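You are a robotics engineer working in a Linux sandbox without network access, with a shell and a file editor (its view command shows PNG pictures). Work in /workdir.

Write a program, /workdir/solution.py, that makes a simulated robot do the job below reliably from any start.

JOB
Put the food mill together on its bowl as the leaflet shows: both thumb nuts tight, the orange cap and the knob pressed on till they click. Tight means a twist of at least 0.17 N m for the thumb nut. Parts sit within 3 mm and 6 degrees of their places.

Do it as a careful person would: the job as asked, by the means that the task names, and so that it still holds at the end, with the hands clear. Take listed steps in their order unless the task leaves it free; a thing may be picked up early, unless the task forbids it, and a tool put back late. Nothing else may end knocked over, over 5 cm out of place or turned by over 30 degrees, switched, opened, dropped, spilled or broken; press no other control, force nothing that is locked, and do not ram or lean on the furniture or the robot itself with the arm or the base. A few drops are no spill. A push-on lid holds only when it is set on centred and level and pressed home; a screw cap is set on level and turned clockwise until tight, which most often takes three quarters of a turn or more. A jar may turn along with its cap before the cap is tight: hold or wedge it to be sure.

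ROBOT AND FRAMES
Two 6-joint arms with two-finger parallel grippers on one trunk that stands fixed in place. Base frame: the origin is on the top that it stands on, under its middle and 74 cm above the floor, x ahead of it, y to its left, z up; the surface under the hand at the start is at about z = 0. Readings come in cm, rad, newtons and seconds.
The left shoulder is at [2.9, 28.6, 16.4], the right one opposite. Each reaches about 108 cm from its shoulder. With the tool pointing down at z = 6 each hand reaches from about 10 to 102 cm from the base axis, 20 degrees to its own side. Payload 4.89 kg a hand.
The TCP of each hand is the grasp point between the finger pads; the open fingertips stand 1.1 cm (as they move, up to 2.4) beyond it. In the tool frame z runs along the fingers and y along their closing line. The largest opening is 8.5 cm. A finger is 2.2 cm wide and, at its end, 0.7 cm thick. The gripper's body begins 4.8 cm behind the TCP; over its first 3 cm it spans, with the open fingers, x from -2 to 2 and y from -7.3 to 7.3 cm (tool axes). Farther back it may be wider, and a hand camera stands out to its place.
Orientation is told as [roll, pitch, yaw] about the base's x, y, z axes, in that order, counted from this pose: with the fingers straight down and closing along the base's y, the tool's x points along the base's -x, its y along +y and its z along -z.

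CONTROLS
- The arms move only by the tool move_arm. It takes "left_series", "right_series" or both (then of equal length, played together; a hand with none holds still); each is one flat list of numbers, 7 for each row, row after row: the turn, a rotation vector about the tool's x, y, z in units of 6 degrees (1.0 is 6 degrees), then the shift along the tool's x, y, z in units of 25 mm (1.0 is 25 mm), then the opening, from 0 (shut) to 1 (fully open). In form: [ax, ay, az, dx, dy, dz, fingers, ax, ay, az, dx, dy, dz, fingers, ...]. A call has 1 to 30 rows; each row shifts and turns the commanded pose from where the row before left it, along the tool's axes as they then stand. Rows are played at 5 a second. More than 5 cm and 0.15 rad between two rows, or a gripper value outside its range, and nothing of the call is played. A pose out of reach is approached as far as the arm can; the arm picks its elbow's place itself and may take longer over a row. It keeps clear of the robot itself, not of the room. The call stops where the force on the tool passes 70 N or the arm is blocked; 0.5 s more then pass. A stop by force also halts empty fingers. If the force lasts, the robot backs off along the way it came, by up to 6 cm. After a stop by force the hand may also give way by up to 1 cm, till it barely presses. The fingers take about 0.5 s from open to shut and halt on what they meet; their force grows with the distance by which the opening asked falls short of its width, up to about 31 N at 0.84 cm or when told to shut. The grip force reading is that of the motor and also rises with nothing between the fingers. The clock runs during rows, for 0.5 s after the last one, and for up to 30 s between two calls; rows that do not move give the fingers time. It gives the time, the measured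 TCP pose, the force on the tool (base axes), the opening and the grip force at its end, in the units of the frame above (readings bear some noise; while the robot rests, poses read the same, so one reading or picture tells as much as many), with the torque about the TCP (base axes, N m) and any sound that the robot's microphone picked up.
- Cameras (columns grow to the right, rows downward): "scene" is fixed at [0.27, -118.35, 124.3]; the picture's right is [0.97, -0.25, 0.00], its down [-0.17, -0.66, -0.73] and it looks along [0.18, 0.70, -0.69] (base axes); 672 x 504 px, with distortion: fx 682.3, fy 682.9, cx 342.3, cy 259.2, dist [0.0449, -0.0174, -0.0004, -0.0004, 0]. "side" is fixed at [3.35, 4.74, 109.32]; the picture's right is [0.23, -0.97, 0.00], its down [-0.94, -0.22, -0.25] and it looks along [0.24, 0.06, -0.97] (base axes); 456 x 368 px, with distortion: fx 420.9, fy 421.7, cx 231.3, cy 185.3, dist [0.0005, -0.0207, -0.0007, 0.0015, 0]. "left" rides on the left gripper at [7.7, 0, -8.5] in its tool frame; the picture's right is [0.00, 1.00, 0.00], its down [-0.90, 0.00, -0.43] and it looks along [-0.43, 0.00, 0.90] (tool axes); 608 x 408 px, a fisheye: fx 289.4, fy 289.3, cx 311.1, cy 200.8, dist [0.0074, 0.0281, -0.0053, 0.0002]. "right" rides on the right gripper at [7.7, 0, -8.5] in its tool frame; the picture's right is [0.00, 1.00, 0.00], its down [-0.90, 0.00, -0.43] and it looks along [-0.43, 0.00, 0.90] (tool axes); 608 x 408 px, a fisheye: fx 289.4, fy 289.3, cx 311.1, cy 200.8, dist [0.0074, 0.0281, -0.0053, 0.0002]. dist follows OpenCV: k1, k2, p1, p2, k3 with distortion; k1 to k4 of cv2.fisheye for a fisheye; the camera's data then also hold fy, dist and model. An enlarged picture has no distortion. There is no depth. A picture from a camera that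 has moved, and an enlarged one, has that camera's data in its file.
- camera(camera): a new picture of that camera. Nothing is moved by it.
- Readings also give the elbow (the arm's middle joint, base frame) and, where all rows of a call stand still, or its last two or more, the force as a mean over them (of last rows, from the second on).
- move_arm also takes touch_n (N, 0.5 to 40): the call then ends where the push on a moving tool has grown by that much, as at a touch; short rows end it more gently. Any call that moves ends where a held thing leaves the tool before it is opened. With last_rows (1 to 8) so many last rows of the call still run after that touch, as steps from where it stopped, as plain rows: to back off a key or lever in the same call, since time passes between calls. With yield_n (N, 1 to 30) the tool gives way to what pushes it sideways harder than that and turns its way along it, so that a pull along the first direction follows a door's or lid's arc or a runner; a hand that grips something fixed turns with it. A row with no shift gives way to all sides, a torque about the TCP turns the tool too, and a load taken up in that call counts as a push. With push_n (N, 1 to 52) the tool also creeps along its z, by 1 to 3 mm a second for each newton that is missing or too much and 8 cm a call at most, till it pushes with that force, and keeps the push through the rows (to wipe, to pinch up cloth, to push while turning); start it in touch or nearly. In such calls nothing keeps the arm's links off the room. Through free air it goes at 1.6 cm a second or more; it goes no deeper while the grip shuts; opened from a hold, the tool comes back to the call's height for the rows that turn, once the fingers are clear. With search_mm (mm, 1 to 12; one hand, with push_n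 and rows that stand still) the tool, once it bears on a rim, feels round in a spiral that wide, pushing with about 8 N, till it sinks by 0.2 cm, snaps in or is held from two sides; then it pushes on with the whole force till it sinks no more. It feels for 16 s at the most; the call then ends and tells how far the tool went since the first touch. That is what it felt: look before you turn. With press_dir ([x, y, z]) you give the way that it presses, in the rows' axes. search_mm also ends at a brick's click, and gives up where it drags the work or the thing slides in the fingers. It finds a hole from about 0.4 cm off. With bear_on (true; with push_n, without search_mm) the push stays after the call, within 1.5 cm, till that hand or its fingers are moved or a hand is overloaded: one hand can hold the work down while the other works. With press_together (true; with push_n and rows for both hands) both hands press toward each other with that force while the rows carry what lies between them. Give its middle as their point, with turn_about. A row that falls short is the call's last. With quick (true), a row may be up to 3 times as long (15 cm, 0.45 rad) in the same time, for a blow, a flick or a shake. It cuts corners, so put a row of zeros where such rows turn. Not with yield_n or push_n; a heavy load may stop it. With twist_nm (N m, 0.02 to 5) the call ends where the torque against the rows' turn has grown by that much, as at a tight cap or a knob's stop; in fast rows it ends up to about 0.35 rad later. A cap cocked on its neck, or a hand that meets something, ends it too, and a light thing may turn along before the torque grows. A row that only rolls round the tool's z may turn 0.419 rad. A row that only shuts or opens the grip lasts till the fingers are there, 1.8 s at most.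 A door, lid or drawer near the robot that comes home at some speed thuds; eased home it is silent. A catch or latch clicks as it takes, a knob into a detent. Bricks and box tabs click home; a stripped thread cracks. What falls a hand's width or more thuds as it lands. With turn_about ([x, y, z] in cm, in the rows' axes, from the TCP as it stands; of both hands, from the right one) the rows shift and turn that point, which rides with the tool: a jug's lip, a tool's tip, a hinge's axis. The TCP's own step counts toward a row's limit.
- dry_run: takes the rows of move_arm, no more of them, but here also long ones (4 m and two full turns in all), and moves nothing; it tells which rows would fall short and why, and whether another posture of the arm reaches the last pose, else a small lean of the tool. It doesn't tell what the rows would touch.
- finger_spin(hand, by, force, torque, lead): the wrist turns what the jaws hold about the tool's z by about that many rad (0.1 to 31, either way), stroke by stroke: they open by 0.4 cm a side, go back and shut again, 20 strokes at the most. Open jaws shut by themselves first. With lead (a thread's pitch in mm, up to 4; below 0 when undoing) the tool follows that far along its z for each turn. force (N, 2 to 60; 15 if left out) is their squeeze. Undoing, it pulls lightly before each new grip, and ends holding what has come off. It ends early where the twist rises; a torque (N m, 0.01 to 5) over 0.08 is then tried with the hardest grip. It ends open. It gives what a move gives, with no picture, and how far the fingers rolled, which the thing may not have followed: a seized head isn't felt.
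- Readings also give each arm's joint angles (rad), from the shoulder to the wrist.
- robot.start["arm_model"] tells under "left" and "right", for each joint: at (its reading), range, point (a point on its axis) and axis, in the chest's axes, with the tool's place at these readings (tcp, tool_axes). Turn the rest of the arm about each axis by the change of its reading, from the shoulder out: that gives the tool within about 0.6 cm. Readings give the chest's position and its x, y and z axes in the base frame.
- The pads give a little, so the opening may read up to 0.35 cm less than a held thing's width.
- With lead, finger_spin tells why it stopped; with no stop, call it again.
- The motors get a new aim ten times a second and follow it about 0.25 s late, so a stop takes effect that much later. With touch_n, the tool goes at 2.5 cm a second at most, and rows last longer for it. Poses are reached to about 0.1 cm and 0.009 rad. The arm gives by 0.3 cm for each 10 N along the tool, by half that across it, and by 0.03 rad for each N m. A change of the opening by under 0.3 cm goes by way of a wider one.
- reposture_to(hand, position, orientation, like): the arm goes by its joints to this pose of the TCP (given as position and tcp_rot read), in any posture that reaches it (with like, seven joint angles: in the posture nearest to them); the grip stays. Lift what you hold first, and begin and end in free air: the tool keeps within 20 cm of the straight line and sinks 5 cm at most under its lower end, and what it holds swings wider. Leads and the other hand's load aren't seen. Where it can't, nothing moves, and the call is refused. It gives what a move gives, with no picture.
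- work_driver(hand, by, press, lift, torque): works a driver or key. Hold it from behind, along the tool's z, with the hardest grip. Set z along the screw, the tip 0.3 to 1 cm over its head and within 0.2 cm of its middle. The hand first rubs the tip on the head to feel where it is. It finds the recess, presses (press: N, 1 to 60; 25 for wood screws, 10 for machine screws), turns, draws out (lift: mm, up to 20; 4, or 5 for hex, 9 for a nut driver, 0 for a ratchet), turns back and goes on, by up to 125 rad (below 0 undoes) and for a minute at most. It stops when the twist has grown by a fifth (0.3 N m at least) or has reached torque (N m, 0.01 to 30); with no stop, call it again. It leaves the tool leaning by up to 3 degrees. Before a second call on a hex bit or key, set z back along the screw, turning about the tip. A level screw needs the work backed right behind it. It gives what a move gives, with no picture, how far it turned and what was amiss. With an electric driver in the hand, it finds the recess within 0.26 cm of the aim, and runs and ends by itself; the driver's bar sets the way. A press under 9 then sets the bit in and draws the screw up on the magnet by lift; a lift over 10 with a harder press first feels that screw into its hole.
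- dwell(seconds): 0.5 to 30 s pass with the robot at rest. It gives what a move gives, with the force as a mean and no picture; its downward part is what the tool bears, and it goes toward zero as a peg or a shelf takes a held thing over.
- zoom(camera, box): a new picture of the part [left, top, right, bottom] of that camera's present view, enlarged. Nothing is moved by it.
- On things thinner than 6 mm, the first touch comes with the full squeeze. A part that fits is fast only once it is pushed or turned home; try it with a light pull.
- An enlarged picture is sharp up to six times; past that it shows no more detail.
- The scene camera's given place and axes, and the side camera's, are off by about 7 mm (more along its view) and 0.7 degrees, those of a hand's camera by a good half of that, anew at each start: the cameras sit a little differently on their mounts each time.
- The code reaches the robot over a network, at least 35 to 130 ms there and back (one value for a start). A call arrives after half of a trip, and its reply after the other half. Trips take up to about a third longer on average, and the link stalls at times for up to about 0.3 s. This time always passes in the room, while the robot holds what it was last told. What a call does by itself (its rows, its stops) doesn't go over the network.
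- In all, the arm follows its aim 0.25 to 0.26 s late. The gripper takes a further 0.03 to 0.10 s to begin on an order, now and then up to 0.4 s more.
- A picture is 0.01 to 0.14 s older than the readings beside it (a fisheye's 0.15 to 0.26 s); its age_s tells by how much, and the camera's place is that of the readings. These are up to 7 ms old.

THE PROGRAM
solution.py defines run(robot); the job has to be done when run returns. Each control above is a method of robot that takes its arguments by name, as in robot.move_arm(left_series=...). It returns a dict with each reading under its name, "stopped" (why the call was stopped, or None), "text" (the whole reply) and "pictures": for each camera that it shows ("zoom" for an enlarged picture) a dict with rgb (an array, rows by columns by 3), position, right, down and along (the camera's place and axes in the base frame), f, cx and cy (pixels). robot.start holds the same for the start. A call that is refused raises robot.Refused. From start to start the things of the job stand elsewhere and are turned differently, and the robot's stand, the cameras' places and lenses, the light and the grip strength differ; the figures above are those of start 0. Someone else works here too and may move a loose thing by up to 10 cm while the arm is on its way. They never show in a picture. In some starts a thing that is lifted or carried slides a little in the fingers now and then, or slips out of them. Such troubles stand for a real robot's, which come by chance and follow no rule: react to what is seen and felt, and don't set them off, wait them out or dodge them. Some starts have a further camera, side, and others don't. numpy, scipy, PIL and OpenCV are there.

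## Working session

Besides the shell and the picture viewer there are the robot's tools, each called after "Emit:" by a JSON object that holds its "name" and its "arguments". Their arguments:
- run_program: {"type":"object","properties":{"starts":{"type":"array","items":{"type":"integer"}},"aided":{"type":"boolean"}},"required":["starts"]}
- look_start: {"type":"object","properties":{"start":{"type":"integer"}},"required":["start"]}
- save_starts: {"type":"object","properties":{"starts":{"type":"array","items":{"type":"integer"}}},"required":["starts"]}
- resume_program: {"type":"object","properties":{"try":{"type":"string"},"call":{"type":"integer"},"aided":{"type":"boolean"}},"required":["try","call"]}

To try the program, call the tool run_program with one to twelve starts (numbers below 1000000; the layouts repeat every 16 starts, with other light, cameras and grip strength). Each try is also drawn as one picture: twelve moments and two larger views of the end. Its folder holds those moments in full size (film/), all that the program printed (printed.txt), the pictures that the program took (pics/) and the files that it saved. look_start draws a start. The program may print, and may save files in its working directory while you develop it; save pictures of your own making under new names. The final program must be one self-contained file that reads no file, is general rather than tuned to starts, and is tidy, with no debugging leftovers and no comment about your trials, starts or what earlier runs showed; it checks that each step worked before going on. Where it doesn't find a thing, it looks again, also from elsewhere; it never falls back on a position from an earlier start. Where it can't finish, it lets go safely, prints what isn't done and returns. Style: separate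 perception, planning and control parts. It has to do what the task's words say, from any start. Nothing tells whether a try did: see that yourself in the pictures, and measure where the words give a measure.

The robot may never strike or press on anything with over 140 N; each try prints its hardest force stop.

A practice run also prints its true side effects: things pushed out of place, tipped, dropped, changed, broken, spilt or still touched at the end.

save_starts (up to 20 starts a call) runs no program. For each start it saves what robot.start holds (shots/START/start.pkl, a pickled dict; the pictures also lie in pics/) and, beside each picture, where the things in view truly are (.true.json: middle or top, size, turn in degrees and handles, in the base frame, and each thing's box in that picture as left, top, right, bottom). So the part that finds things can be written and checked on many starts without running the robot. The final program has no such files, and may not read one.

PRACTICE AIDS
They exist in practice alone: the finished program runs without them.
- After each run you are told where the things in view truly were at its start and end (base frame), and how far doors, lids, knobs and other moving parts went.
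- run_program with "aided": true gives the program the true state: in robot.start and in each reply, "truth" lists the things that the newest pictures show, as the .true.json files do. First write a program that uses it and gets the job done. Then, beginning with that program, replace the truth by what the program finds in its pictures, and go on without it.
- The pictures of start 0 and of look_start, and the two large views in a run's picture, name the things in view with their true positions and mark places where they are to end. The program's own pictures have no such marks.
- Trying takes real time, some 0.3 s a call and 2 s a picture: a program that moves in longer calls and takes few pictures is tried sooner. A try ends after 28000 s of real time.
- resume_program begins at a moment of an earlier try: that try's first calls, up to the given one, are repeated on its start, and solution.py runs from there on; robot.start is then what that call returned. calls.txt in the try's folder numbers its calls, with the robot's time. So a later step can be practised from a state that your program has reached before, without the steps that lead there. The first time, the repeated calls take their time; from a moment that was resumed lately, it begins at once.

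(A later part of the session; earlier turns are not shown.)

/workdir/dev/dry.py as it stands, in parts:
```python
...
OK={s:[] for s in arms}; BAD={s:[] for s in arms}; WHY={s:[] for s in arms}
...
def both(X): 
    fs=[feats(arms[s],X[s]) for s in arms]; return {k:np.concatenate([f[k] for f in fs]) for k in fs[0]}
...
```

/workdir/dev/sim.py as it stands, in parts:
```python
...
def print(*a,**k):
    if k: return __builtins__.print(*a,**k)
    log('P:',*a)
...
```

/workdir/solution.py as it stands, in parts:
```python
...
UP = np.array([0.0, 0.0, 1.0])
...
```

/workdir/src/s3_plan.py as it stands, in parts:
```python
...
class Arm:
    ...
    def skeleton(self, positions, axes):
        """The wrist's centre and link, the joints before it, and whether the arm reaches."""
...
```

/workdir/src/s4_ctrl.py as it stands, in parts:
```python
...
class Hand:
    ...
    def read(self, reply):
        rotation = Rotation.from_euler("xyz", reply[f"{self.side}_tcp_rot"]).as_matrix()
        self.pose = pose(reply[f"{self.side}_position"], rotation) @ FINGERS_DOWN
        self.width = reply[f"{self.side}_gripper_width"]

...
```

```bash
cd /workdir; cat > dev/q.py <<'EOF'
__name__='x'; exec(open('/workdir/dev/dry.py').read())
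def seg(p,a,b):
    d=b-a; t=np.clip(((p-a)*d).sum(-1)/(d*d).sum(-1),0,1); return np.linalg.norm(p-a-t[:,None]*d,axis=-1)
old=feats
def feats(arm,tools):
    tools=np.array(tools); centre,link,wrist,elbow,inw,_=arm.skeleton(tools[:,:3,3],tools[:,:3,2]); base=arm.base+0*elbow
    P={'z%d'%z:tools[:,:3,3]+z*tools[:,:3,2] for z in (2,0,-2,-4,-7,-10,-14,-19,-24)}
    P.update({'y%d,%d'%(y,z):tools[:,:3,3]+y*tools[:,:3,1]+z*tools[:,:3,2] for y in (-5,5) for z in(0,-6)})
    P['cam']=tools[:,:3,3]+8*tools[:,:3,0]-9.5*tools[:,:3,2]; P['w2']=centre-10*link; P['w1']=wrist
    S={'ped':(base-12*UP,base),'sh':(base+4*inw,base+15.8*inw),'up':(base+13.8*inw,elbow+13.8*inw),'fore':(elbow,wrist)}
    f={a+'-'+b:seg(P[a],*S[b]) for a in P for b in S if not(a[0]=='w' and b=='fore')}
    for k in list(f):
        if k.startswith('y-5'): f[k[:1]+k[2:]]=np.minimum(f.pop(k),f[k[:1]+k[2:]])
    o=old(arm,tools); f.update({k:o[k] for k in('reach','span','rise','link','trunk1')})
    f['uptrunk']=seg(np.array([0,0,10.])+0*elbow,*S['up'])
    return f
ok,bad=both(OK),both(BAD)
left=np.ones(len(why),bool); lim={k:np.percentile(ok[k],0.1) for k in ok}
for _ in range(12):
    k=max((k for k in ok if lim[k]<20),key=lambda k:(left&(bad[k]<lim[k]+.3)).sum()); hit=left&(bad[k]<lim[k]+.3)
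    print(k,'ok min %.1f p %.1f'%(ok[k].min(),lim[k]),'explains',hit.sum(),'left',(left&~hit).sum()); left&=~hit
for i in np.flatnonzero(left)[:25]: print(why[i],[(k,round(float(bad[k][i]-lim[k]),1)) for k in sorted(bad,key=lambda k:bad[k][i]-lim[k])[:5]])
EOF
python3 dev/q.py
```

```text
z0-sh ok min 8.3 p 8.7 explains 93 left 609
span ok min -0.6 p -0.4 explains 56 left 553
y5,0-ped ok min 9.1 p 9.3 explains 33 left 520
w1-up ok min 19.4 p 19.5 explains 30 left 490
y5,-6-up ok min 10.7 p 11.3 explains 26 left 464
cam-sh ok min 8.6 p 8.9 explains 22 left 442
y5,0-sh ok min 7.1 p 7.5 explains 17 left 425
z0-up ok min 8.2 p 8.8 explains 13 left 412
y5,0-fore ok min 14.7 p 15.0 explains 11 left 401
z0-ped ok min 9.3 p 10.7 explains 9 left 392
z-7-up ok min 11.7 p 12.9 explains 7 left 385
trunk1 ok min -3.4 p -2.5 explains 5 left 380
would [('y5,0-up', 1.7), ('y5,0-sh', 1.7), ('z-24-fore', 1.8), ('z0-sh', 2.5), ('z0-up', 2.6)]
would [('z2-ped', 0.7), ('z0-ped', 0.9), ('y5,0-ped', 1.6), ('z-24-fore', 1.7), ('z-2-ped', 1.8)]
would [('z-24-fore', 1.8), ('span', 2.9), ('rise', 3.2), ('z0-up', 4.9), ('z2-sh', 4.9)]
would [('z2-sh', 0.1), ('z0-sh', 0.4), ('z0-up', 0.5), ('z2-up', 0.6), ('z-2-up', 0.9)]
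would [('y5,0-sh', 1.7), ('z-24-fore', 1.8), ('z-2-up', 2.2), ('z0-sh', 2.2), ('y5,0-up', 2.3)]
would [('z-24-fore', 1.7), ('z-19-fore', 2.1), ('z-14-fore', 3.4), ('link', 3.8), ('z-10-fore', 4.5)]
would [('span', 1.1), ('rise', 1.6), ('z-24-fore', 1.8), ('z2-sh', 3.3), ('z0-sh', 3.5)]
would [('y5,0-sh', 1.3), ('y5,0-up', 1.4), ('z-24-fore', 1.8), ('z0-sh', 2.5), ('z0-up', 2.7)]
would [('y5,0-sh', 1.4), ('z-24-fore', 1.8), ('z0-up', 1.8), ('z0-sh', 1.9), ('z-2-up', 1.9)]
would [('y5,0-sh', 1.4), ('y5,0-up', 1.7), ('z-24-fore', 1.7), ('z0-sh', 2.2), ('z2-sh', 2.3)]
would [('z2-sh', 1.0), ('y5,0-up', 1.1), ('z0-sh', 1.2), ('z0-up', 1.5), ('z2-up', 1.5)]
would [('z2-sh', 0.4), ('z0-sh', 0.6), ('z0-up', 0.9), ('z2-up', 0.9), ('z-2-up', 1.2)]
would [('y5,-6-up', 0.8), ('y5,0-sh', 0.9), ('z-24-fore', 1.7), ('y5,0-up', 1.8), ('y5,-6-sh', 1.9)]
would [('z0-sh', 1.5), ('z2-sh', 1.5), ('z0-up', 1.5), ('z2-up', 1.7), ('z-24-fore', 1.8)]
would [('z-24-fore', 1.8), ('z2-sh', 3.3), ('z0-sh', 3.6), ('z0-up', 3.7), ('rise', 3.7)]
would [('z0-up', 1.5), ('z0-sh', 1.5), ('z-2-up', 1.6), ('z-24-fore', 1.8), ('z2-sh', 1.8)]
would [('y5,0-sh', 1.0), ('y5,-6-up', 1.4), ('y5,0-up', 1.4), ('z-24-fore', 1.7), ('y5,-6-sh', 2.7)]
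would [('y5,0-sh', 0.9), ('y5,0-up', 1.1), ('z-24-fore', 1.8), ('z0-sh', 2.0), ('z0-up', 2.2)]
would [('y5,0-up', 1.6), ('z-24-fore', 1.8), ('y5,0-sh', 2.1), ('y5,-6-up', 2.3), ('z0-sh', 2.6)]
would [('y5,0-sh', 1.5), ('y5,0-up', 1.5), ('z-24-fore', 1.8), ('z0-up', 1.8), ('z0-sh', 1.8)]
would [('z-24-fore', 1.8), ('span', 2.6), ('rise', 2.8), ('z2-sh', 3.7), ('z0-sh', 3.9)]
would [('z0-up', 1.3), ('z2-sh', 1.3), ('z0-sh', 1.3), ('y5,0-sh', 1.4), ('z2-up', 1.4)]
would [('span', 1.1), ('rise', 1.3), ('z-24-fore', 1.8), ('z2-sh', 1.8), ('z0-sh', 1.9)]
would [('z-19-fore', 1.4), ('z-24-fore', 1.6), ('z-14-fore', 2.0), ('cam-fore', 2.4), ('link', 2.6)]
would [('z-24-fore', 1.8), ('span', 2.5), ('rise', 2.8), ('z2-sh', 4.3), ('z0-sh', 4.5)]
```

```bash
cd /workdir; wc -l src/*.py; cat src/s1_geom.py src/s1b_parts.py
```

```text
  192 src/s1_geom.py
  131 src/s1b_parts.py
  477 src/s2_see.py
  428 src/s3_plan.py
  150 src/s4_ctrl.py
  647 src/s5_job.py
 2025 total
"""Assembles the food mill on its bowl, as the leaflet shows.

Lengths are in cm, angles in rad, and a pose is a 4 x 4 matrix in the base frame.
The file has five parts: geometry, perception, planning, control and the job.
"""
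import copy
import itertools
import re
from dataclasses import dataclass, replace
from functools import cached_property, partial

import cv2
import numpy as np
from scipy.sparse.csgraph import dijkstra
from scipy.spatial import cKDTree
from scipy.spatial.transform import Rotation


class Trouble(Exception):
    """A step did not work out."""


# =============================================================================
# Geometry: poses, meshes and the parts of the mill
# =============================================================================

UP = np.array([0.0, 0.0, 1.0])
RANDOM = np.random.default_rng(0)


def pose(position=(0, 0, 0), rotation=None):
    matrix = np.eye(4)
    matrix[:3, 3] = position
    if rotation is not None:
        matrix[:3, :3] = rotation
    return matrix


def shift(x=0.0, y=0.0, z=0.0):
    return pose((x, y, z))


def turn(x=0.0, y=0.0, z=0.0):
    """The pose that turns by the rotation vector (x, y, z)."""
    return pose(rotation=Rotation.from_rotvec([x, y, z]).as_matrix())


def inverse(frame):
    back = frame[:3, :3].T
    return pose(-back @ frame[:3, 3], back)


def apply(frame, points):
    return (frame[:3, :3] @ np.reshape(points, (-1, 3)).T + frame[:3, 3:]).T.reshape(np.shape(points))


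def turn_vector(frame):
    return Rotation.from_matrix(frame[:3, :3]).as_rotvec()


def unit(vectors):
    return vectors / np.maximum(np.linalg.norm(vectors, axis=-1, keepdims=True), 1e-12)


def wrap(angle, period=2 * np.pi):
    return (angle + period / 2) % period - period / 2


def yaw_of(frame):
    return np.arctan2(frame[1, 0], frame[0, 0])


def lean_of(frame):
    return np.arccos(np.clip(frame[2, 2], -1, 1))


def upright(position, yaw=0.0):
    return shift(*position) @ turn(z=yaw)


def steps_between(start, goal, stride, swing):
    """Poses on the straight way to the goal, at most so far apart and turned by so much."""
    step = inverse(start) @ goal
    move, spin = step[:3, 3], turn_vector(step)
    count = int(max(np.linalg.norm(move) / stride, np.linalg.norm(spin) / swing)) + 1
    return [start @ shift(*share * move) @ turn(*share * spin) for share in np.arange(1, count + 1) / count]


def lathe(profile, sides=48, x=0.0, phase=0.0):
    """Vertex grid of an (r, z) profile, listed anticlockwise, spun about an upright axis."""
    angle = phase + 2 * np.pi * np.arange(sides) / sides
    r, z = np.array(profile, float).T[:, :, None]
    return np.stack([x + r * np.cos(angle), r * np.sin(angle), z + 0 * angle], -1)


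def rod(radius, foot, top, tip=0.0, **placing):
    """Vertex grid of a cylinder whose upper end may taper."""
    end = [(radius, top - 1.5 * tip), (radius - tip, top)] if tip else [(radius, top)]
    return lathe([(0, foot), (radius, foot), *end, (0, top)], **placing)


def ring(radius, z, **placing):
    return lathe([(radius, z)], **placing)[0]


def tube(inner, outer, foot, top, **placing):
    return lathe([(inner, foot), (outer, foot), (outer, top), (inner, top), (inner, foot)], **placing)


def fluted(grid, flutes, depth):
    angle = np.arctan2(grid[..., 1:2], grid[..., :1])
    return grid * (1 - depth * np.sin(flutes * angle / 2) ** 2 * [1, 1, 0])


def block(xs, ys, zs):
    """Vertex grid of a box, given its three ranges."""
    grid = rod(np.sqrt(0.5), *zs, sides=4, phase=np.pi / 4)
    return grid * [np.ptp(xs), np.ptp(ys), 1] + [np.mean(xs), np.mean(ys), 0]


def screw_blade(radii, span, heights, thickness, steps=24):
    """Vertex grid of a blade that winds round the z axis."""
    sections = []
    for angle, z in zip(np.linspace(*span, steps + 1), np.linspace(*heights, steps + 1)):
        corners = [(radii[0], z - thickness), (radii[0], z), (radii[1], z), (radii[1], z - thickness)]
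        sections.append([(r * np.cos(angle), r * np.sin(angle), h) for r, h in corners])
    grid = np.array(sections)
    first, last = (np.broadcast_to(grid[i].mean(0), (1, 4, 3)) for i in (0, -1))
    return np.concatenate([first, grid, last])


class Mesh:
    """Solids given as vertex grids, with the edges that can show in a picture.

    Marks are the rims of holes in a flat top face, given as closed lines.
    """

    def __init__(self, *grids, marks=()):
        triangles, edges, normals, sharp = [], [], [], []
        for grid in grids:
            beside = np.roll(grid, -1, 1)
            a, b, c, d = grid[:-1], beside[:-1], beside[1:], grid[1:]
            face = unit(np.cross(c - a, d - b))
            triangles += [np.stack(t, -2).reshape(-1, 3, 3) for t in ((a, b, c), (a, c, d))]
            rings = len(face) if np.allclose(grid[0], grid[-1]) else len(face) - 1
            for start, end, axis, count in ((b, c, 1, len(face)), (c, d, 0, rings)):
                other = np.roll(face, -1, axis)
                convex = (np.cross(face, other) * (end - start)).sum(-1) > 0
                edges.append(np.stack([start, end], -2)[:count])
                normals.append(np.stack([face, other], -2)[:count])
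                sharp.append((convex & ((face * other).sum(-1) < 0.55))[:count].ravel())
        for line in marks:
            edges.append(np.stack([line, np.roll(line, -1, 0)], 1))
            normals.append(np.broadcast_to(UP, edges[-1].shape))
            sharp.append(np.ones(len(line), bool))
        self.triangles = np.concatenate(triangles)
        self.edges = np.concatenate([e.reshape(-1, 2, 3) for e in edges])
        self.normals = np.concatenate([n.reshape(-1, 2, 3) for n in normals])
        self.sharp = np.concatenate(sharp)
        self.low, self.high = self.edges.min((0, 1)), self.edges.max((0, 1))
        self.middle = (self.low + self.high) / 2
        self.radius = np.linalg.norm(self.edges - self.middle, axis=-1).max()

    @cached_property
    def cloud(self):
        """Points all over the surface, about 3 mm apart."""
        a, b, c = self.triangles.transpose(1, 0, 2)
        counts = np.ceil(20 * np.linalg.norm(np.cross(b - a, c - a), axis=1)).astype(int)
        corners = np.repeat(self.triangles, counts, axis=0)
        shares = np.random.default_rng(0).dirichlet([0.6] * 3, len(corners))
        points = np.einsum("nk,nkj->nj", shares, corners)
        return points[np.unique(np.round(points / 0.3), axis=0, return_index=True)[1]]

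    @cached_property
    def landmarks(self):
        """Eighty surface points, as far from each other as they can be."""
        chosen, apart = [], np.full(len(self.cloud), np.inf)
        for _ in range(80):
            chosen.append(self.cloud[np.argmax(apart)])
            apart = np.minimum(apart, np.linalg.norm(self.cloud - chosen[-1], axis=1))
        return np.array(chosen)

    def contour(self, eye, spacing):
        """Edge numbers and places along them of evenly spread outline and crease points."""
        facing = np.einsum("ekj,ej->ek", self.normals, eye - self.edges.mean(1)) > 0
        shown = np.flatnonzero((facing[:, 0] != facing[:, 1]) | (facing.all(1) & self.sharp))
        along = self.edges[shown, 1] - self.edges[shown, 0]
        length = np.linalg.norm(np.cross(along, unit(eye - self.edges[shown, 0])), axis=1)
        ends = np.cumsum(length)
        stations = np.arange(spacing / 2, ends[-1], spacing)
        index = np.searchsorted(ends, stations)
        return shown[index], 1 - (ends[index] - stations) / length[index]


@dataclass(eq=False)
class Part:
    """A kind of thing on the bench. Its origin is at the foot of its axis."""

    name: str
    mesh: Mesh
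    tints: tuple
    period: float = 0.0  # the turn about its axis that leaves it unchanged; 0 if it is round
    width: float = 0.0  # between the fingers
    grip_height: float = 0.0
    grip_depths: tuple = ()  # how far the fingertips may reach past that height, best first
    travel: float = 0.0  # from first meeting the mill to its seat
    other_rests: tuple = ()  # how it can lie after a fall
    wobble: float = 0.01  # how far it may lean when it stands
    level: float = 0.2  # about how high above the bench it may stand

    @property
    def spread(self):
        """How uncertain its pose is before a fit: along x, y, z and about them."""
        return np.array([0.5, 0.5, 0.3, self.wobble, self.wobble, 0.1 if self.period else 1e-4])


@dataclass(eq=False)
class Thing:
    """One thing on the bench, where it is believed to be and where it belongs."""

    part: Part
    host: object = None
    seat: np.ndarray = None  # its place in the host's frame
    guide: object = None  # what it has to be lined up with on the way there
    post: tuple = None  # where on the guide
    pose: np.ndarray = None
    score: float = 0.0  # how well that pose fitted the pictures, from 0 to 1
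    seated: bool = False

    @property
    def middle(self):
        return apply(self.pose, self.part.mesh.middle)

    @property
    def triangles(self):
        return apply(self.pose, self.part.mesh.triangles)

    @property
    def raised(self):
        """Whether it is well above the bench."""
        return apply(self.pose, self.part.mesh.landmarks)[:, 2].min() > 3.5

    def sits(self, above=0.3):
        """Whether it is in its place on the host, or at most that far above it."""
        miss = inverse(self.host.pose @ self.seat) @ self.pose
        return (np.hypot(*miss[:2, 3]) < 0.3 and -0.35 < miss[2, 3] < above
                and lean_of(miss) < 0.07 + 0.15 / self.part.mesh.radius)


def lying(height, angle=np.pi / 2):
    return shift(z=height) @ turn(y=angle)


def tray_mesh(length, width, *fittings):
    x, y = length / 2, width / 2
    corners = np.array([[1, 1, 0], [-1, 1, 0], [-1, -1, 0], [1, -1, 0]])
    profile = [(-x, 0), (0, 0), (0, 1.2), (-0.5, 1.2), (-0.6, 0.4), (-y, 0.4)]
    return Mesh(np.array([corners * [max(x + r, 0), max(y + r, 0), 0] + z * UP for r, z in profile]), *fittings)


STUD, CRANK_ARM = 7.7, 4.6
HANDLE = np.array([0, -11.3, 5.25])
HEX = {"sides": 6, "phase": np.pi / 6}

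BOWL = Part("bowl", Mesh(lathe(
    [(0, 0), (4.9, 0), (6.03, 3.4), (6.06, 7), (5.7, 6.95), (5.7, 3.4), (5.1, 0.44), (0, 0.44)])), ("cream",))
HOPPER = Part("hopper", Mesh(
    lathe([(4.4, 0), (5.12, 0), (5.42, 1.82), (6.33, 1.82), (6.33, 2.2), (5.45, 2.2), (6.58, 7),
           (6.34, 7), (5, 0.4), (4.4, 0.4), (4.4, 0)]),
    block((6.42, 8.98), (-1.2, 1.2), (6.38, 6.98)), block((-8.98, -6.42), (-1.2, 1.2), (6.38, 6.98)),
    rod(0.3, 6.9, 8.32, 0.1, sides=16, x=STUD), rod(0.3, 6.9, 8.32, 0.1, sides=16, x=-STUD),
    block((-1.07, 1.07), (-13.5, -6.2), (4.6, 5.9))),
    ("grey", "green"), 2 * np.pi, width=0.3, grip_height=7.0, grip_depths=(2.8,), travel=1.9)
SIEVE = Part("sieve disc", Mesh(rod(4.9, 0, 0.3), rod(0.6, 0.1, 2.5, 0.12, sides=24)),
             ("grey",), width=1.2, grip_height=1.7, grip_depths=(1.0, 0.5), travel=7.0, wobble=0.03)
PADDLE = Part("paddle", Mesh(
    screw_blade((0.9, 4.6), np.radians([60, 300]), (0.33, 2.17), 0.2), rod(1.1, 0, 2.65, sides=24),
    rod(0.495, 1, 6.92, sides=16), rod(0.46, 6.8, 8.34, **HEX), rod(0.32, 8.2, 9.35, 0.1, sides=16)),
    ("green",), 2 * np.pi, width=1.0, grip_height=5.4, grip_depths=(1.5, 0.8), travel=6.5, wobble=0.05,
    other_rests=tuple(lying(4.75, 2.08) @ turn(z=a) for a in np.radians([-90, 90, 135, 180, 225])))
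SLEEVE = Part("sleeve", Mesh(tube(0.54, 0.88, 0, 3.5, sides=32)),
              ("black",), width=1.76, grip_height=2.3, grip_depths=(1.0, 0.5, 0.0), travel=6.7,
              other_rests=(lying(0.88),))
BRIDGE = Part("bridge bar", Mesh(
    block((-9.1, 9.1), (-1.2, 1.2), (0, 0.6)),
    marks=[ring(0.53, 0.6), ring(0.38, 0.6, x=STUD), ring(0.38, 0.6, x=-STUD)]),
    ("grey",), np.pi, width=2.4, grip_height=0.3, grip_depths=(0.7, 0.1), travel=3.1, wobble=0.03, level=1.0)
NUT = Part("thumb nut", Mesh(fluted(tube(0.36, 1.24, 0.4, 1.6), 12, 0.08), tube(0.36, 0.7, 0, 0.42, sides=24)),
           ("green",), np.pi / 6, width=2.4, grip_height=1.1, grip_depths=(0.75, 0.45, 0.1), travel=0.8,
           other_rests=(lying(1.2), lying(1.6, np.pi)))
CRANK = Part("crank", Mesh(
    rod(1.1, 0, 1.43, sides=32), block((0.7, 5.7), (-0.78, 0.78), (0.72, 1.33)),
    rod(0.39, 1.2, 2.85, 0.1, sides=16, x=CRANK_ARM), marks=[ring(0.5, 1.43, **HEX)]),
    ("grey",), 2 * np.pi, width=2.2, grip_height=0.9, grip_depths=(0.65, 0.3), travel=2.5, wobble=0.12, level=0.5)
CAP = Part("orange cap", Mesh(lathe([(0, 0), (0.9, 0), (0.9, 1.45), (0.85, 1.56), (0.75, 1.6), (0, 1.6)], 32)),
           ("orange",), width=1.8, grip_height=1.1, grip_depths=(0.8, 0.45, 0.0), travel=1.0,
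           other_rests=(lying(0.9), lying(1.6, np.pi)))
KNOB = Part("knob", Mesh(lathe([(0, 0), (1.22, 0), (1.24, 2.8), (1.1, 3.05), (0.7, 3.22), (0, 3.3)], 32)),
            ("green",), width=2.45, grip_height=1.9, grip_depths=(1.3, 0.5, 0.1), travel=1.5,
            other_rests=(lying(1.23),))
LARGE_TRAY = Part("large tray", tray_mesh(30, 22), ("blue",), np.pi, level=0.0)
SMALL_TRAY = Part("small tray", tray_mesh(
    25, 22, block((7.25, 7.8), (0.4, 2.7), (0.4, 1.0)),
    *(block((x - 0.4, x + 0.4), (-4.8, -1.2), (0.4, 1.3)) for x in (-4.5, 4.5)),
    *(rod(radius, 0.4, top, 0.1, sides=12) + [x, y, 0]
      for x, y, radius, top in ((-5.5, 4.5, 0.5, 2.3), (2.5, 7, 0.45, 2.0), (3, 1.5, 0.3, 1.4)))),
    ("blue",), 2 * np.pi, level=0.0)
TRAYS = (LARGE_TRAY, SMALL_TRAY)


def mill_things():
    """The bowl and the parts that go on it, in the leaflet's order."""
    bowl = Thing(BOWL)
    hopper = Thing(HOPPER, bowl, shift(z=5.2), bowl, (0, 0, 7))
    sieve = Thing(SIEVE, hopper, shift(z=0.4), hopper, (0, 0, 0.4))
    paddle = Thing(PADDLE, sieve, shift(z=0.3), sieve, (0, 0, 2))
    sleeve = Thing(SLEEVE, paddle, shift(z=2.65), paddle, (0, 0, 8))
    bridge = Thing(BRIDGE, hopper, shift(z=7.0), paddle, (0, 0, 8))
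    nuts = [Thing(NUT, hopper, shift(x, 0, 7.6), hopper, (x, 0, 8)) for x in (STUD, -STUD)]
    crank = Thing(CRANK, paddle, shift(z=6.92), paddle, (0, 0, 8))
    cap = Thing(CAP, crank, shift(z=1.43), paddle, (0, 0, 9))
    knob = Thing(KNOB, crank, shift(CRANK_ARM, 0, 1.33), crank, (CRANK_ARM, 0, 2.4))
    return [bowl, hopper, sieve, paddle, sleeve, bridge, *nuts, crank, cap, knob]
```

```bash
cd /workdir; cat src/s3_plan.py
```

```text
# =============================================================================
# Planning: kinematics, clearance, routes, viewpoints and grips
# =============================================================================

FULL_OPENING = 8.54
FINGERS_DOWN = turn(y=np.pi)


def fingertip(width):
    """How far the fingertips stand beyond the TCP at this opening."""
    return 2.4 - 1.3 * ((width - 0.8) / 7.7) ** 2


def hand_balls(width):
    """Rows of x, y, z and radius that fill the hand, in the tool frame."""
    y, tip = width / 2, fingertip(width)
    half = [(x, y + 0.38, tip - 0.38, 0.38) for x in (-0.8, 0, 0.8)]
    half += [(x, y + 0.65, tip - z, 0.65) for x in (-0.5, 0.5) for z in (1.05, 1.9, 2.8, 3.7)]
    half += [(x, y + 1.0, tip - 5.5, 1.1) for x in (-1, 1)]
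    half += [(0, y + 1.9, tip - 5.3, 1.4), (0, min(y + 3.2, 5.9), tip - 7, 1.7), (0, 4.6, -7.6, 2.6)]
    body = [(0, 0, -7.2, 2.6), (0, 0, -10, 4.6), (8.5, 0, -10.2, 3.4), (5.5, 0, -11.5, 2.8), (-4.7, 0, -10, 3.2)]
    return np.concatenate([half, np.multiply(half, [1, -1, 1, 1]), body])


def finger_gap(width):
    """Points that fill the room between the fingers, so that nothing is ever straddled."""
    return np.array(list(itertools.product([0], np.linspace(-0.5, 0.5, 9) * width, (fingertip(0) - 0.3, 0, -2, -4))))


def hand_mesh(width):
    """What the hand hides from its own camera."""
    y, tip = width / 2, fingertip(width)
    fingers = [((-1.15, 1.15), (y - 0.05, y + 0.85), (tip - 2, tip)),
               ((-1.15, 1.15), (y - 0.05, y + 1.4), (tip - 4.5, tip - 2)),
               ((-1.9, 1.9), (y - 0.6, min(y + 3.4, 7.4)), (-8, tip - 4.3))]
    return Mesh(block((-1.7, 1.7), (-5, 5), (-9, -5.4)),
                *(block(xs, np.multiply(ys, side), zs) for xs, ys, zs in fingers for side in (-1, 1)))


class Arm:
    """One arm with its elbow up.

    A state holds the TCP's position, the level part of the tool's z and the last joint's angle,
    so that a straight line between two states never runs into that joint's limit.
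    """

    UPPER, FORE, OFFSET, WRIST, TOOL = 42.5, 39.2, 13.4, 10.0, 24.2
    ROLL_LIMIT = 2.95

    def __init__(self, base):
        self.base = np.asarray(base, float)

    def skeleton(self, positions, axes):
        """The wrist's centre and link, the joints before it, and whether the arm reaches."""
        side = -np.sign(self.base[1])
        centre = positions - self.TOOL * axes
        x, y, _ = (centre - self.base).T
        span = np.hypot(x, y)
        heading = np.arctan2(y, x) - side * np.arcsin(np.minimum(self.OFFSET / span, 1))
        ahead = np.stack([np.cos(heading), np.sin(heading), 0 * heading], 1)
        left = np.cross(UP, ahead)
        link = np.cross(axes, left)
        wrist = centre - self.WRIST * unit(link) - self.OFFSET * side * left
        out, height = ((wrist - self.base) * ahead).sum(1), wrist[:, 2] - self.base[2]
        reach = np.hypot(out, height)
        fold = (self.UPPER ** 2 + reach ** 2 - self.FORE ** 2) / (2 * self.UPPER * reach)
        rise = np.arctan2(height, out) + np.arccos(np.clip(fold, -1, 1))
        elbow = self.base + self.UPPER * (np.cos(rise)[:, None] * ahead + np.sin(rise)[:, None] * UP)
        reached = ((span > self.OFFSET + 4) & (reach > 14) & (reach < self.UPPER + self.FORE - 3)
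                   & (rise < 2.9) & (np.linalg.norm(link, axis=1) > 0.4) & (axes[:, 2] < -0.3))
        return centre, unit(link), wrist, elbow, side * left, reached

    def states(self, tools):
        positions, axes = tools[:, :3, 3], tools[:, :3, 2]
        zero = -self.skeleton(positions, axes)[1]
        x = tools[:, :3, 0]
        roll = np.arctan2((np.cross(zero, x) * axes).sum(1), (zero * x).sum(1))
        return np.column_stack([positions, axes[:, :2], roll])

    def tools(self, states):
        down = -np.sqrt(np.maximum(1 - (states[:, 3:5] ** 2).sum(1), 0))
        axes = unit(np.column_stack([states[:, 3:5], down]))
        zero = -self.skeleton(states[:, :3], axes)[1]
        x = np.cos(states[:, 5:]) * zero + np.sin(states[:, 5:]) * np.cross(axes, zero)
        tools = np.tile(np.eye(4), (len(states), 1, 1))
        tools[:, :3] = np.stack([x, np.cross(axes, x), axes, states[:, :3]], -1)
        return tools

    def balls(self, tools, width):
        """For each tool pose, balls that fill the upper arm, forearm, wrist and hand."""
        axes = tools[:, :3, 2]
        centre, link, wrist, elbow, inward, reached = self.skeleton(tools[:, :3, 3], axes)
        base = np.broadcast_to(self.base, elbow.shape)

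        def chain(start, end, count, radius):
            points = np.linspace(start, end, count, axis=1)
            return np.concatenate([points, np.full((len(points), count, 1), radius)], -1)

        upper = [chain(base - 12 * UP, base, 3, 7.0), chain(base, base + 15 * inward, 3, 6.5),
                 chain(base + 13.8 * inward, elbow + 13.8 * inward, 10, 5.0),
                 chain(elbow, elbow + 15 * inward, 3, 6.5)]
        fore = [chain(elbow, wrist, 9, 4.5)]
        joint = [chain(wrist - 2 * inward, wrist + 13 * inward, 4, 4.6),
                 chain(centre - 12 * link, centre, 4, 4.6), chain(centre - 2 * axes, centre + 11 * axes, 4, 4.6)]
        local = hand_balls(width)
        hand = np.tile(local, (len(tools), 1, 1))
        hand[..., :3] = np.einsum("nij,kj->nki", tools[:, :3, :3], local[:, :3]) + tools[:, None, :3, 3]
        reached &= np.abs(self.states(tools)[:, 5]) < self.ROLL_LIMIT
        return [np.concatenate(group, 1) for group in (upper, fore, joint)] + [hand], reached

    def all_balls(self, tool, width):
        return np.concatenate(self.balls(tool[None], width)[0], 1)[0]


def ball_gaps(first, second):
    apart = np.linalg.norm(first[:, :, None, :3] - second[:, None, :, :3], axis=-1)
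    return (apart - first[:, :, None, 3] - second[:, None, :, 3]).min((1, 2))


class Space:
    """Tells how clear one arm is of the room, the things, the other arm and itself."""

    AMPLE = 3.0

    def __init__(self, arm, room, things, other_arm, variety=0.0):
        self.arm, self.boxes, self.other_arm, self.variety = arm, room.boxes(), other_arm, variety
        clouds = [apply(thing.pose, thing.part.mesh.cloud) for thing in things]
        self.tree = cKDTree(np.concatenate([[-UP], *clouds]), balanced_tree=False, compact_nodes=False)

    def beside(self, other_arm):
        """The same space with the other arm elsewhere."""
        space = copy.copy(self)
        space.other_arm = other_arm
        return space

    def varied(self, costs):
        """The costs with some chance added, so that a second attempt differs from the first."""
        return costs + self.variety * RANDOM.random(np.shape(costs))

    def gaps_of(self, balls):
        """The clearance of each ball from the room and the things."""
        centres, radii = balls[..., :3], balls[..., 3]
        gaps = np.full(radii.shape, self.AMPLE)
        for frame, low, high in self.boxes:
            local = apply(inverse(frame), centres)
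            beyond = np.maximum(low - local, local - high)
            outside = np.linalg.norm(np.maximum(beyond, 0), axis=-1) + np.minimum(beyond.max(-1), 0)
            gaps = np.minimum(gaps, outside - radii)
        for chosen in (radii <= 1.5, radii > 1.5):
            near = chosen & (centres[..., 2] - radii < self.tree.maxes[2] + self.AMPLE)
            if near.any():
                distances = self.tree.query(centres[near], distance_upper_bound=radii[near].max() + self.AMPLE)[0]
                gaps[near] = np.minimum(gaps[near], distances - radii[near])
        return gaps

    def gaps(self, tools, width, load=None):
        """The clearance at each tool pose, given points of what the hand holds in the tool frame."""
        tools = np.reshape(tools, (-1, 4, 4))
        (upper, fore, joint, hand), reached = self.arm.balls(tools, width)
        bulk = np.concatenate([joint, hand[:, hand[0, :, 3] > 1.2], hand[:, :1]], 1)
        if load is not None:
            points = np.einsum("nij,kj->nki", tools[:, :3, :3], load) + tools[:, None, :3, 3]
            points = np.concatenate([points, np.full((*points.shape[:2], 1), 0.2)], -1)
            hand, bulk = np.concatenate([hand, points], 1), np.concatenate([bulk, points[:, ::8]], 1)
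        gaps = [self.gaps_of(np.concatenate([upper[:, 9:], fore, joint], 1)).min(1) - 0.5,
                self.gaps_of(hand).min(1),
                ball_gaps(bulk, upper) - 1, ball_gaps(bulk[:, joint.shape[1]:], fore) - 1,
                ball_gaps(np.concatenate([upper[:, -6:], fore, bulk], 1), self.other_arm[None]) - 2]
        return np.where(reached, np.min(gaps, 0), -self.AMPLE)


STATE_SCALE = np.array([1, 1, 1, 25, 25, 8])
STATE_RANGE = [0, -50, 4, -0.8, -0.8, -2.9], [55, 50, 36, 0.8, 0.8, 2.9]
CRUISING_HEIGHT = 14.0


def state_distance(first, second):
    return np.linalg.norm((second - first) * STATE_SCALE, axis=-1)


def between(first, second, spacing):
    return np.linspace(first, second, int(state_distance(first, second) / spacing) + 2)


def shortest_way(ends, nodes, clear):
    """The corners of the best clear way between the ends by way of the nodes, or None. Low travel costs more."""
    nodes = np.concatenate([ends, nodes[clear(nodes)]])
    shortfall = np.maximum(CRUISING_HEIGHT - nodes[:, 2], 0)
    level = np.linalg.norm(nodes[:, None, :2] - nodes[:, :2], axis=-1)
    costs = state_distance(nodes[:, None], nodes) + 3 + level * (shortfall[:, None] + shortfall) / 12
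    checked = set()
    for _ in range(250):
        before = dijkstra(costs, indices=1, return_predecessors=True)[1]
        if before[0] < 0:
            break
        path = [0]
        while path[-1] != 1:
            path.append(before[path[-1]])
        for a, b in zip(path, path[1:]):
            if (a, b) not in checked and not clear(between(nodes[a], nodes[b], 1.2)).all():
                costs[a, b] = costs[b, a] = np.inf
                break
            checked.add((a, b))
        else:
            return nodes[path]
    return None


def explore(ends, clear):
    """Grows a tree of short steps from each end, and returns the nodes of the first way that joins them."""
    def nearest(tree, state):
        return tree[np.argmin(state_distance(np.array([way[-1] for way in tree]), state))]

    trees = [[[end]] for end in ends]
    for _ in range(1200):
        own, other = trees = trees[::-1]
        aim = RANDOM.uniform(*STATE_RANGE)
        way = nearest(own, aim)
        node = way[-1] + (aim - way[-1]) * min(RANDOM.uniform(2, 8) / state_distance(way[-1], aim), 1)
        if clear(between(way[-1], node, 1.2)).all():
            own.append([*way, node])
            facing = nearest(other, node)
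            if clear(between(node, facing[-1], 1.2)).all():
                return np.array([*way, node, *facing])
    return ends


def plan_route(space, start, goal, width, load):
    """The corner states of a clear way between two tool poses, with as wide a margin as can be had."""
    ends = space.arm.states(np.array([start, goal]))
    ends[:, 5] = np.clip(ends[:, 5], 0.01 - Arm.ROLL_LIMIT, Arm.ROLL_LIMIT - 0.01)
    end_gaps = space.gaps(space.arm.tools(ends), width, load)
    if end_gaps[1] < 0:
        raise Trouble("there is no room for the arm where it is to go")

    def clear(margin, states):
        away = state_distance(states[:, None], ends)
        needed = np.minimum((end_gaps - 0.2 + 0.1 * margin * away).min(1), margin)
        return space.gaps(space.arm.tools(states), width, load) >= needed

    near_ends = np.unique([end * [1, 1, 1, lean, lean, 1] + [-back, 0, up, 0, 0, 0] for end in ends for lean in (1, 0)
                           for back in (0, 7, 15, 24) for up in (0, 3, 7, 12, 19)], axis=0)
    for margin, exploring in ((1.8, False), (1.2, False), (1.2, True), (0.5, False), (0.5, True)):
        test = partial(clear, margin)
        corners = shortest_way(ends, explore(ends, test) if exploring else near_ends, test)
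        if corners is not None:
            return corners
    raise Trouble("there is no clear way for the arm")


SLANTS = -np.radians([5, 20, 35, 50, 62])


def plan_viewpoint(space, start, point, size, tilt, width, load, avoid):
    """A tool pose near `start` that shows what is round the point, from another side than the eyes to avoid."""
    distance = 16 + size
    off_axis = turn(x=0.15) @ shift(z=distance)
    tools = np.array([shift(*point) @ turn(z=azimuth) @ turn(x=np.pi + slant) @ inverse(CAMERA_MOUNT @ off_axis)
                      for slant in SLANTS for azimuth in np.radians(np.arange(0, 360, 15))])
    sights = unit((tools @ CAMERA_MOUNT)[:, :3, 3] - point)
    costs = state_distance(space.arm.states(start[None]), space.arm.states(tools))
    costs += 60 * np.abs(np.arccos(sights[:, 2]) - tilt)
    for eye in avoid:
        costs += 300 * np.maximum(0.6 - np.arccos(np.clip(sights @ unit(eye - point), -1, 1)), 0)
    line = point + np.linspace(size + 1.5, distance - 2, 12)[:, None, None] * sights
    hindrance = space.gaps_of(np.concatenate([line, np.zeros((*line.shape[:2], 1))], -1)).min(0)
    gaps = space.gaps(tools, width, load)
    costs += 40 * np.maximum(1.4 - hindrance, 0) + 10 * (space.AMPLE - gaps)
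    if not (gaps > 1.5).any():
        raise Trouble("there is no room to look from")
    return tools[np.argmin(np.where(gaps > 1.5, space.varied(costs), np.inf))]


FINGER_PLAY = 1.7
LIFT = 3.0
AWKWARD = 200  # the cost of a grip in which a part cannot be stood on the bench
PITCHES = (0, 15, -15, 30, -30, 45, -45)


def grip_sites(part, anywhere):
    """Frames on the part where the fingers can close along y. Those for putting it on come first."""
    if part is HOPPER:
        along_wall = shift(0, 6.46, part.grip_height) @ turn(x=-0.24)
        return [turn(z=way * angle) @ along_wall @ turn(z=flip)
                for angle in np.radians([5, 25, 45, 62, 118, 135, 152]) for way in (1, -1) for flip in (0, np.pi)]
    all_round = [turn(z=yaw) for yaw in np.radians(range(0, 360, 15))]
    across = all_round[::12]
    sites = [shift(z=part.grip_height) @ side for side in (across if part in (BRIDGE, CRANK) else all_round)]
    if anywhere and part is BRIDGE:
        sites += [shift(x, 0, part.grip_height) @ side for x in (-7.5, -4, 4, 7.5) for side in across]
    if anywhere and part is CRANK:
        sites += [shift(CRANK_ARM, 0, 2.3) @ side for side in all_round]
    if anywhere and part in (NUT, CAP):
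        sites += [shift(z=0.55) @ turn(y=np.pi) @ side for side in all_round]
    return sites


def grips_on(part, pitches, anywhere=False):
    """Tool poses in the part's frame, by site and by style of grip, and what speaks against each."""
    styles = list(itertools.product(pitches, enumerate(part.grip_depths)))
    sites = np.array(grip_sites(part, anywhere))
    offsets = [turn(y=np.radians(pitch)) @ FINGERS_DOWN @ shift(z=depth - fingertip(part.width))
               for pitch, (_, depth) in styles]
    style_costs = np.array([15 * rank + abs(pitch) / 2 for pitch, (rank, _) in styles])
    spare = np.arange(len(sites)) >= len(grip_sites(part, False))
    return sites[:, None] @ offsets, style_costs + 40 * spare[:, None]


def width_at(part, grip):
    """How thick the part is between the pads at this grip."""
    x, y, z = apply(inverse(grip), part.mesh.cloud).T
    between_pads = (np.abs(x) < 1.1) & (np.abs(y) < (part.width + FINGER_PLAY) / 2) & (z < fingertip(part.width))
    return np.ptp(y[between_pads])


def stand_off(part):
    """How far the open hand backs away from a grip to be clear of the part."""
    return part.mesh.high[2] - part.grip_height + part.grip_depths[0] + 2.5


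def grip_costs(space, tools, part, lift):
    """What speaks against gripping or letting go at each tool pose; infinite where it is blocked."""
    shape, tools = tools.shape[:-2], tools.reshape(-1, 4, 4)
    opening = part.width + FINGER_PLAY
    backed = tools @ shift(z=-stand_off(part))
    gaps = np.where(tools[:, 2, 2] < -0.3, np.inf, 0)
    for moved in (tools, backed, shift(z=lift) @ tools, (tools + backed) / 2, shift(z=lift / 2) @ tools):
        free = gaps > 0.12
        if free.any():
            gaps[free] = np.minimum(gaps[free], space.gaps(moved[free], opening))
    free = gaps > 0.12
    costs = np.full(len(tools), np.inf)
    if free.any():
        body = space.gaps(backed[free], opening)
        roll = np.abs(space.arm.states(tools[free])[:, 5])
        costs[free] = 40 * np.maximum(0.35 - gaps[free], 0) + 8 * np.maximum(2 - body, 0) + 3 * roll
    return space.varied(costs).reshape(shape)


@dataclass
class Transfer:
    """A way to bring a thing to a goal."""

    cost: float
    grip: np.ndarray = None  # the tool's pose in the thing's frame
    goal: np.ndarray = None


def bench_gap(tools, part):
    """How far the hand would be above a bare bench when it lets go of the part at these poses."""
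    balls = hand_balls(part.width + FINGER_PLAY)
    heights = tools[..., 2, :3] @ balls[:, :3].T + tools[..., 2, 3:] - balls[:, 3]
    return np.where(tools[..., 2, 2] < -0.45, heights.min(-1), -0.5)


def plan_grip(space, thing, pitches=None):
    """The best grip on the thing where it is. One that has fallen is gripped aslant, so that it can be stood up."""
    pitches = pitches or (PITCHES if lean_of(thing.pose) < 1 else (45, -45, 60, -60, 90, -90, 115, -115))
    grips, style_costs = grips_on(thing.part, pitches, anywhere=True)
    costs = grip_costs(space, thing.pose @ grips, thing.part, LIFT) + style_costs
    costs += AWKWARD * (bench_gap(grips, thing.part) < 0.1)
    return Transfer(costs.min(), grips.reshape(-1, 4, 4)[costs.argmin()])


def plan_transfer(here, there, thing, goal, pitches):
    """The best grip that suits both the thing's place in one space and the goal in the other."""
    part = thing.part
    grips, style_costs = grips_on(part, pitches)
    taking = grip_costs(here, thing.pose @ grips, part, LIFT) + style_costs
    useful = np.isfinite(taking).any(0)
    if not useful.any():
        return Transfer(np.inf)
    grips, taking = grips[:, useful], taking[:, useful]
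    costs = taking[:, None] + grip_costs(there, goal @ grips, part, part.travel + 1)
    if part.period > np.pi:
        costs[~np.eye(len(grips), dtype=bool)] = np.inf
    first, second, style = np.unravel_index(costs.argmin(), costs.shape)
    grip = grips[first, style]
    reach = np.linalg.norm(thing.middle - here.arm.base)
    return Transfer(costs.min() + reach / 4, grip, goal @ grips[second, style] @ inverse(grip))


def plan_rests(space, part, grip, taken, near):
    """Poses on the bare bench that the held part can be let go in, the roomy and near ones first.

    It is stood up if the grip allows. If not, it is laid on its side, or else put as it was when it was taken.
    """
    closing = np.arctan2(grip[0, 1], grip[1, 1])
    on_side = [rest @ turn(z=closing + half) for rest in part.other_rests[:1] for half in (0, np.pi)]
    as_taken = shift(*-taken[:2, 3], -apply(taken, part.mesh.cloud)[:, 2].min()) @ taken
    choices = [np.eye(4), *(() if part is PADDLE else on_side)]
    rest = next((rest for rest in choices if bench_gap(rest @ grip, part) > -0.2), as_taken)
    rest = shift(z=max(0.25 - bench_gap(rest @ grip, part), 0)) @ rest
    ways = np.array([turn(z=yaw) @ rest for yaw in np.radians(range(0, 360, 30))])
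    spots = np.array(list(itertools.product(np.arange(12, 50, 2.0), np.arange(-50, 56, 2.0), [0.0])))
    outlines = np.array([apply(way, part.mesh.landmarks[:16]) for way in ways])
    room = cKDTree(space.tree.data[::3, :2]).query((spots[:, None, None] + outlines)[..., :2])[0].min(-1)
    room[space.gaps_of(np.column_stack([spots + 12 * UP, np.full(len(spots), 9.0)])) < 0] = 0
    tried = []
    for index in np.argsort(np.linalg.norm(spots - near, axis=1) + 6 * np.maximum(6 - room.max(1), 0)):
        if room[index].max() > 1.2 and all(np.linalg.norm(spots[index] - spot) > 5 for spot in tried):
            tried.append(spots[index])
            goals = (shift(*spots[index]) @ ways)[room[index] > 1.2]
            costs = grip_costs(space, goals @ grip, part, LIFT)
            yield from (goals[best] for best in np.argsort(costs)[:3] if np.isfinite(costs[best]))


HANDLE_WIDTH, HANDLE_OPENING, HANDLE_STAND_OFF = 2.2, 5.0, 5.0
HANDLE_GRIPS = np.array([shift(*HANDLE) @ turn(z=way * np.pi / 2) @ turn(y=-way * pitch) @ FINGERS_DOWN
                         @ shift(z=1.4 - fingertip(HANDLE_WIDTH))
                         for pitch in np.radians([45, 30, 60]) for way in (1, -1)])


def plan_hold(holder_space, worker_space, hopper):
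    """The grip on the hopper's handle that leaves the other hand most room to spin the nuts, and that room."""
    tools = hopper @ HANDLE_GRIPS
    own = np.min([holder_space.gaps(tools @ shift(z=-back), HANDLE_OPENING) for back in (0, HANDLE_STAND_OFF)], 0)
    over_nuts = apply(hopper, [(x, 0, z) for x in (STUD, -STUD) for z in (10.3, 13.0)])
    states = [[*point, 0, 0, roll] for point in over_nuts for roll in np.linspace(-2.9, 2.9, 13)]
    spinning = worker_space.arm.tools(np.array(states))
    rooms = np.full(len(tools), -np.inf)
    for index in np.flatnonzero(own > 0.3):
        space = worker_space.beside(holder_space.arm.all_balls(tools[index], HANDLE_OPENING))
        rooms[index] = min(space.gaps(spinning, 3.6).min(), 0.5) + 0.1 * min(own[index], 1)
    best = np.argmax(np.round(rooms, 2))
    return HANDLE_GRIPS[best], rooms[best]
```

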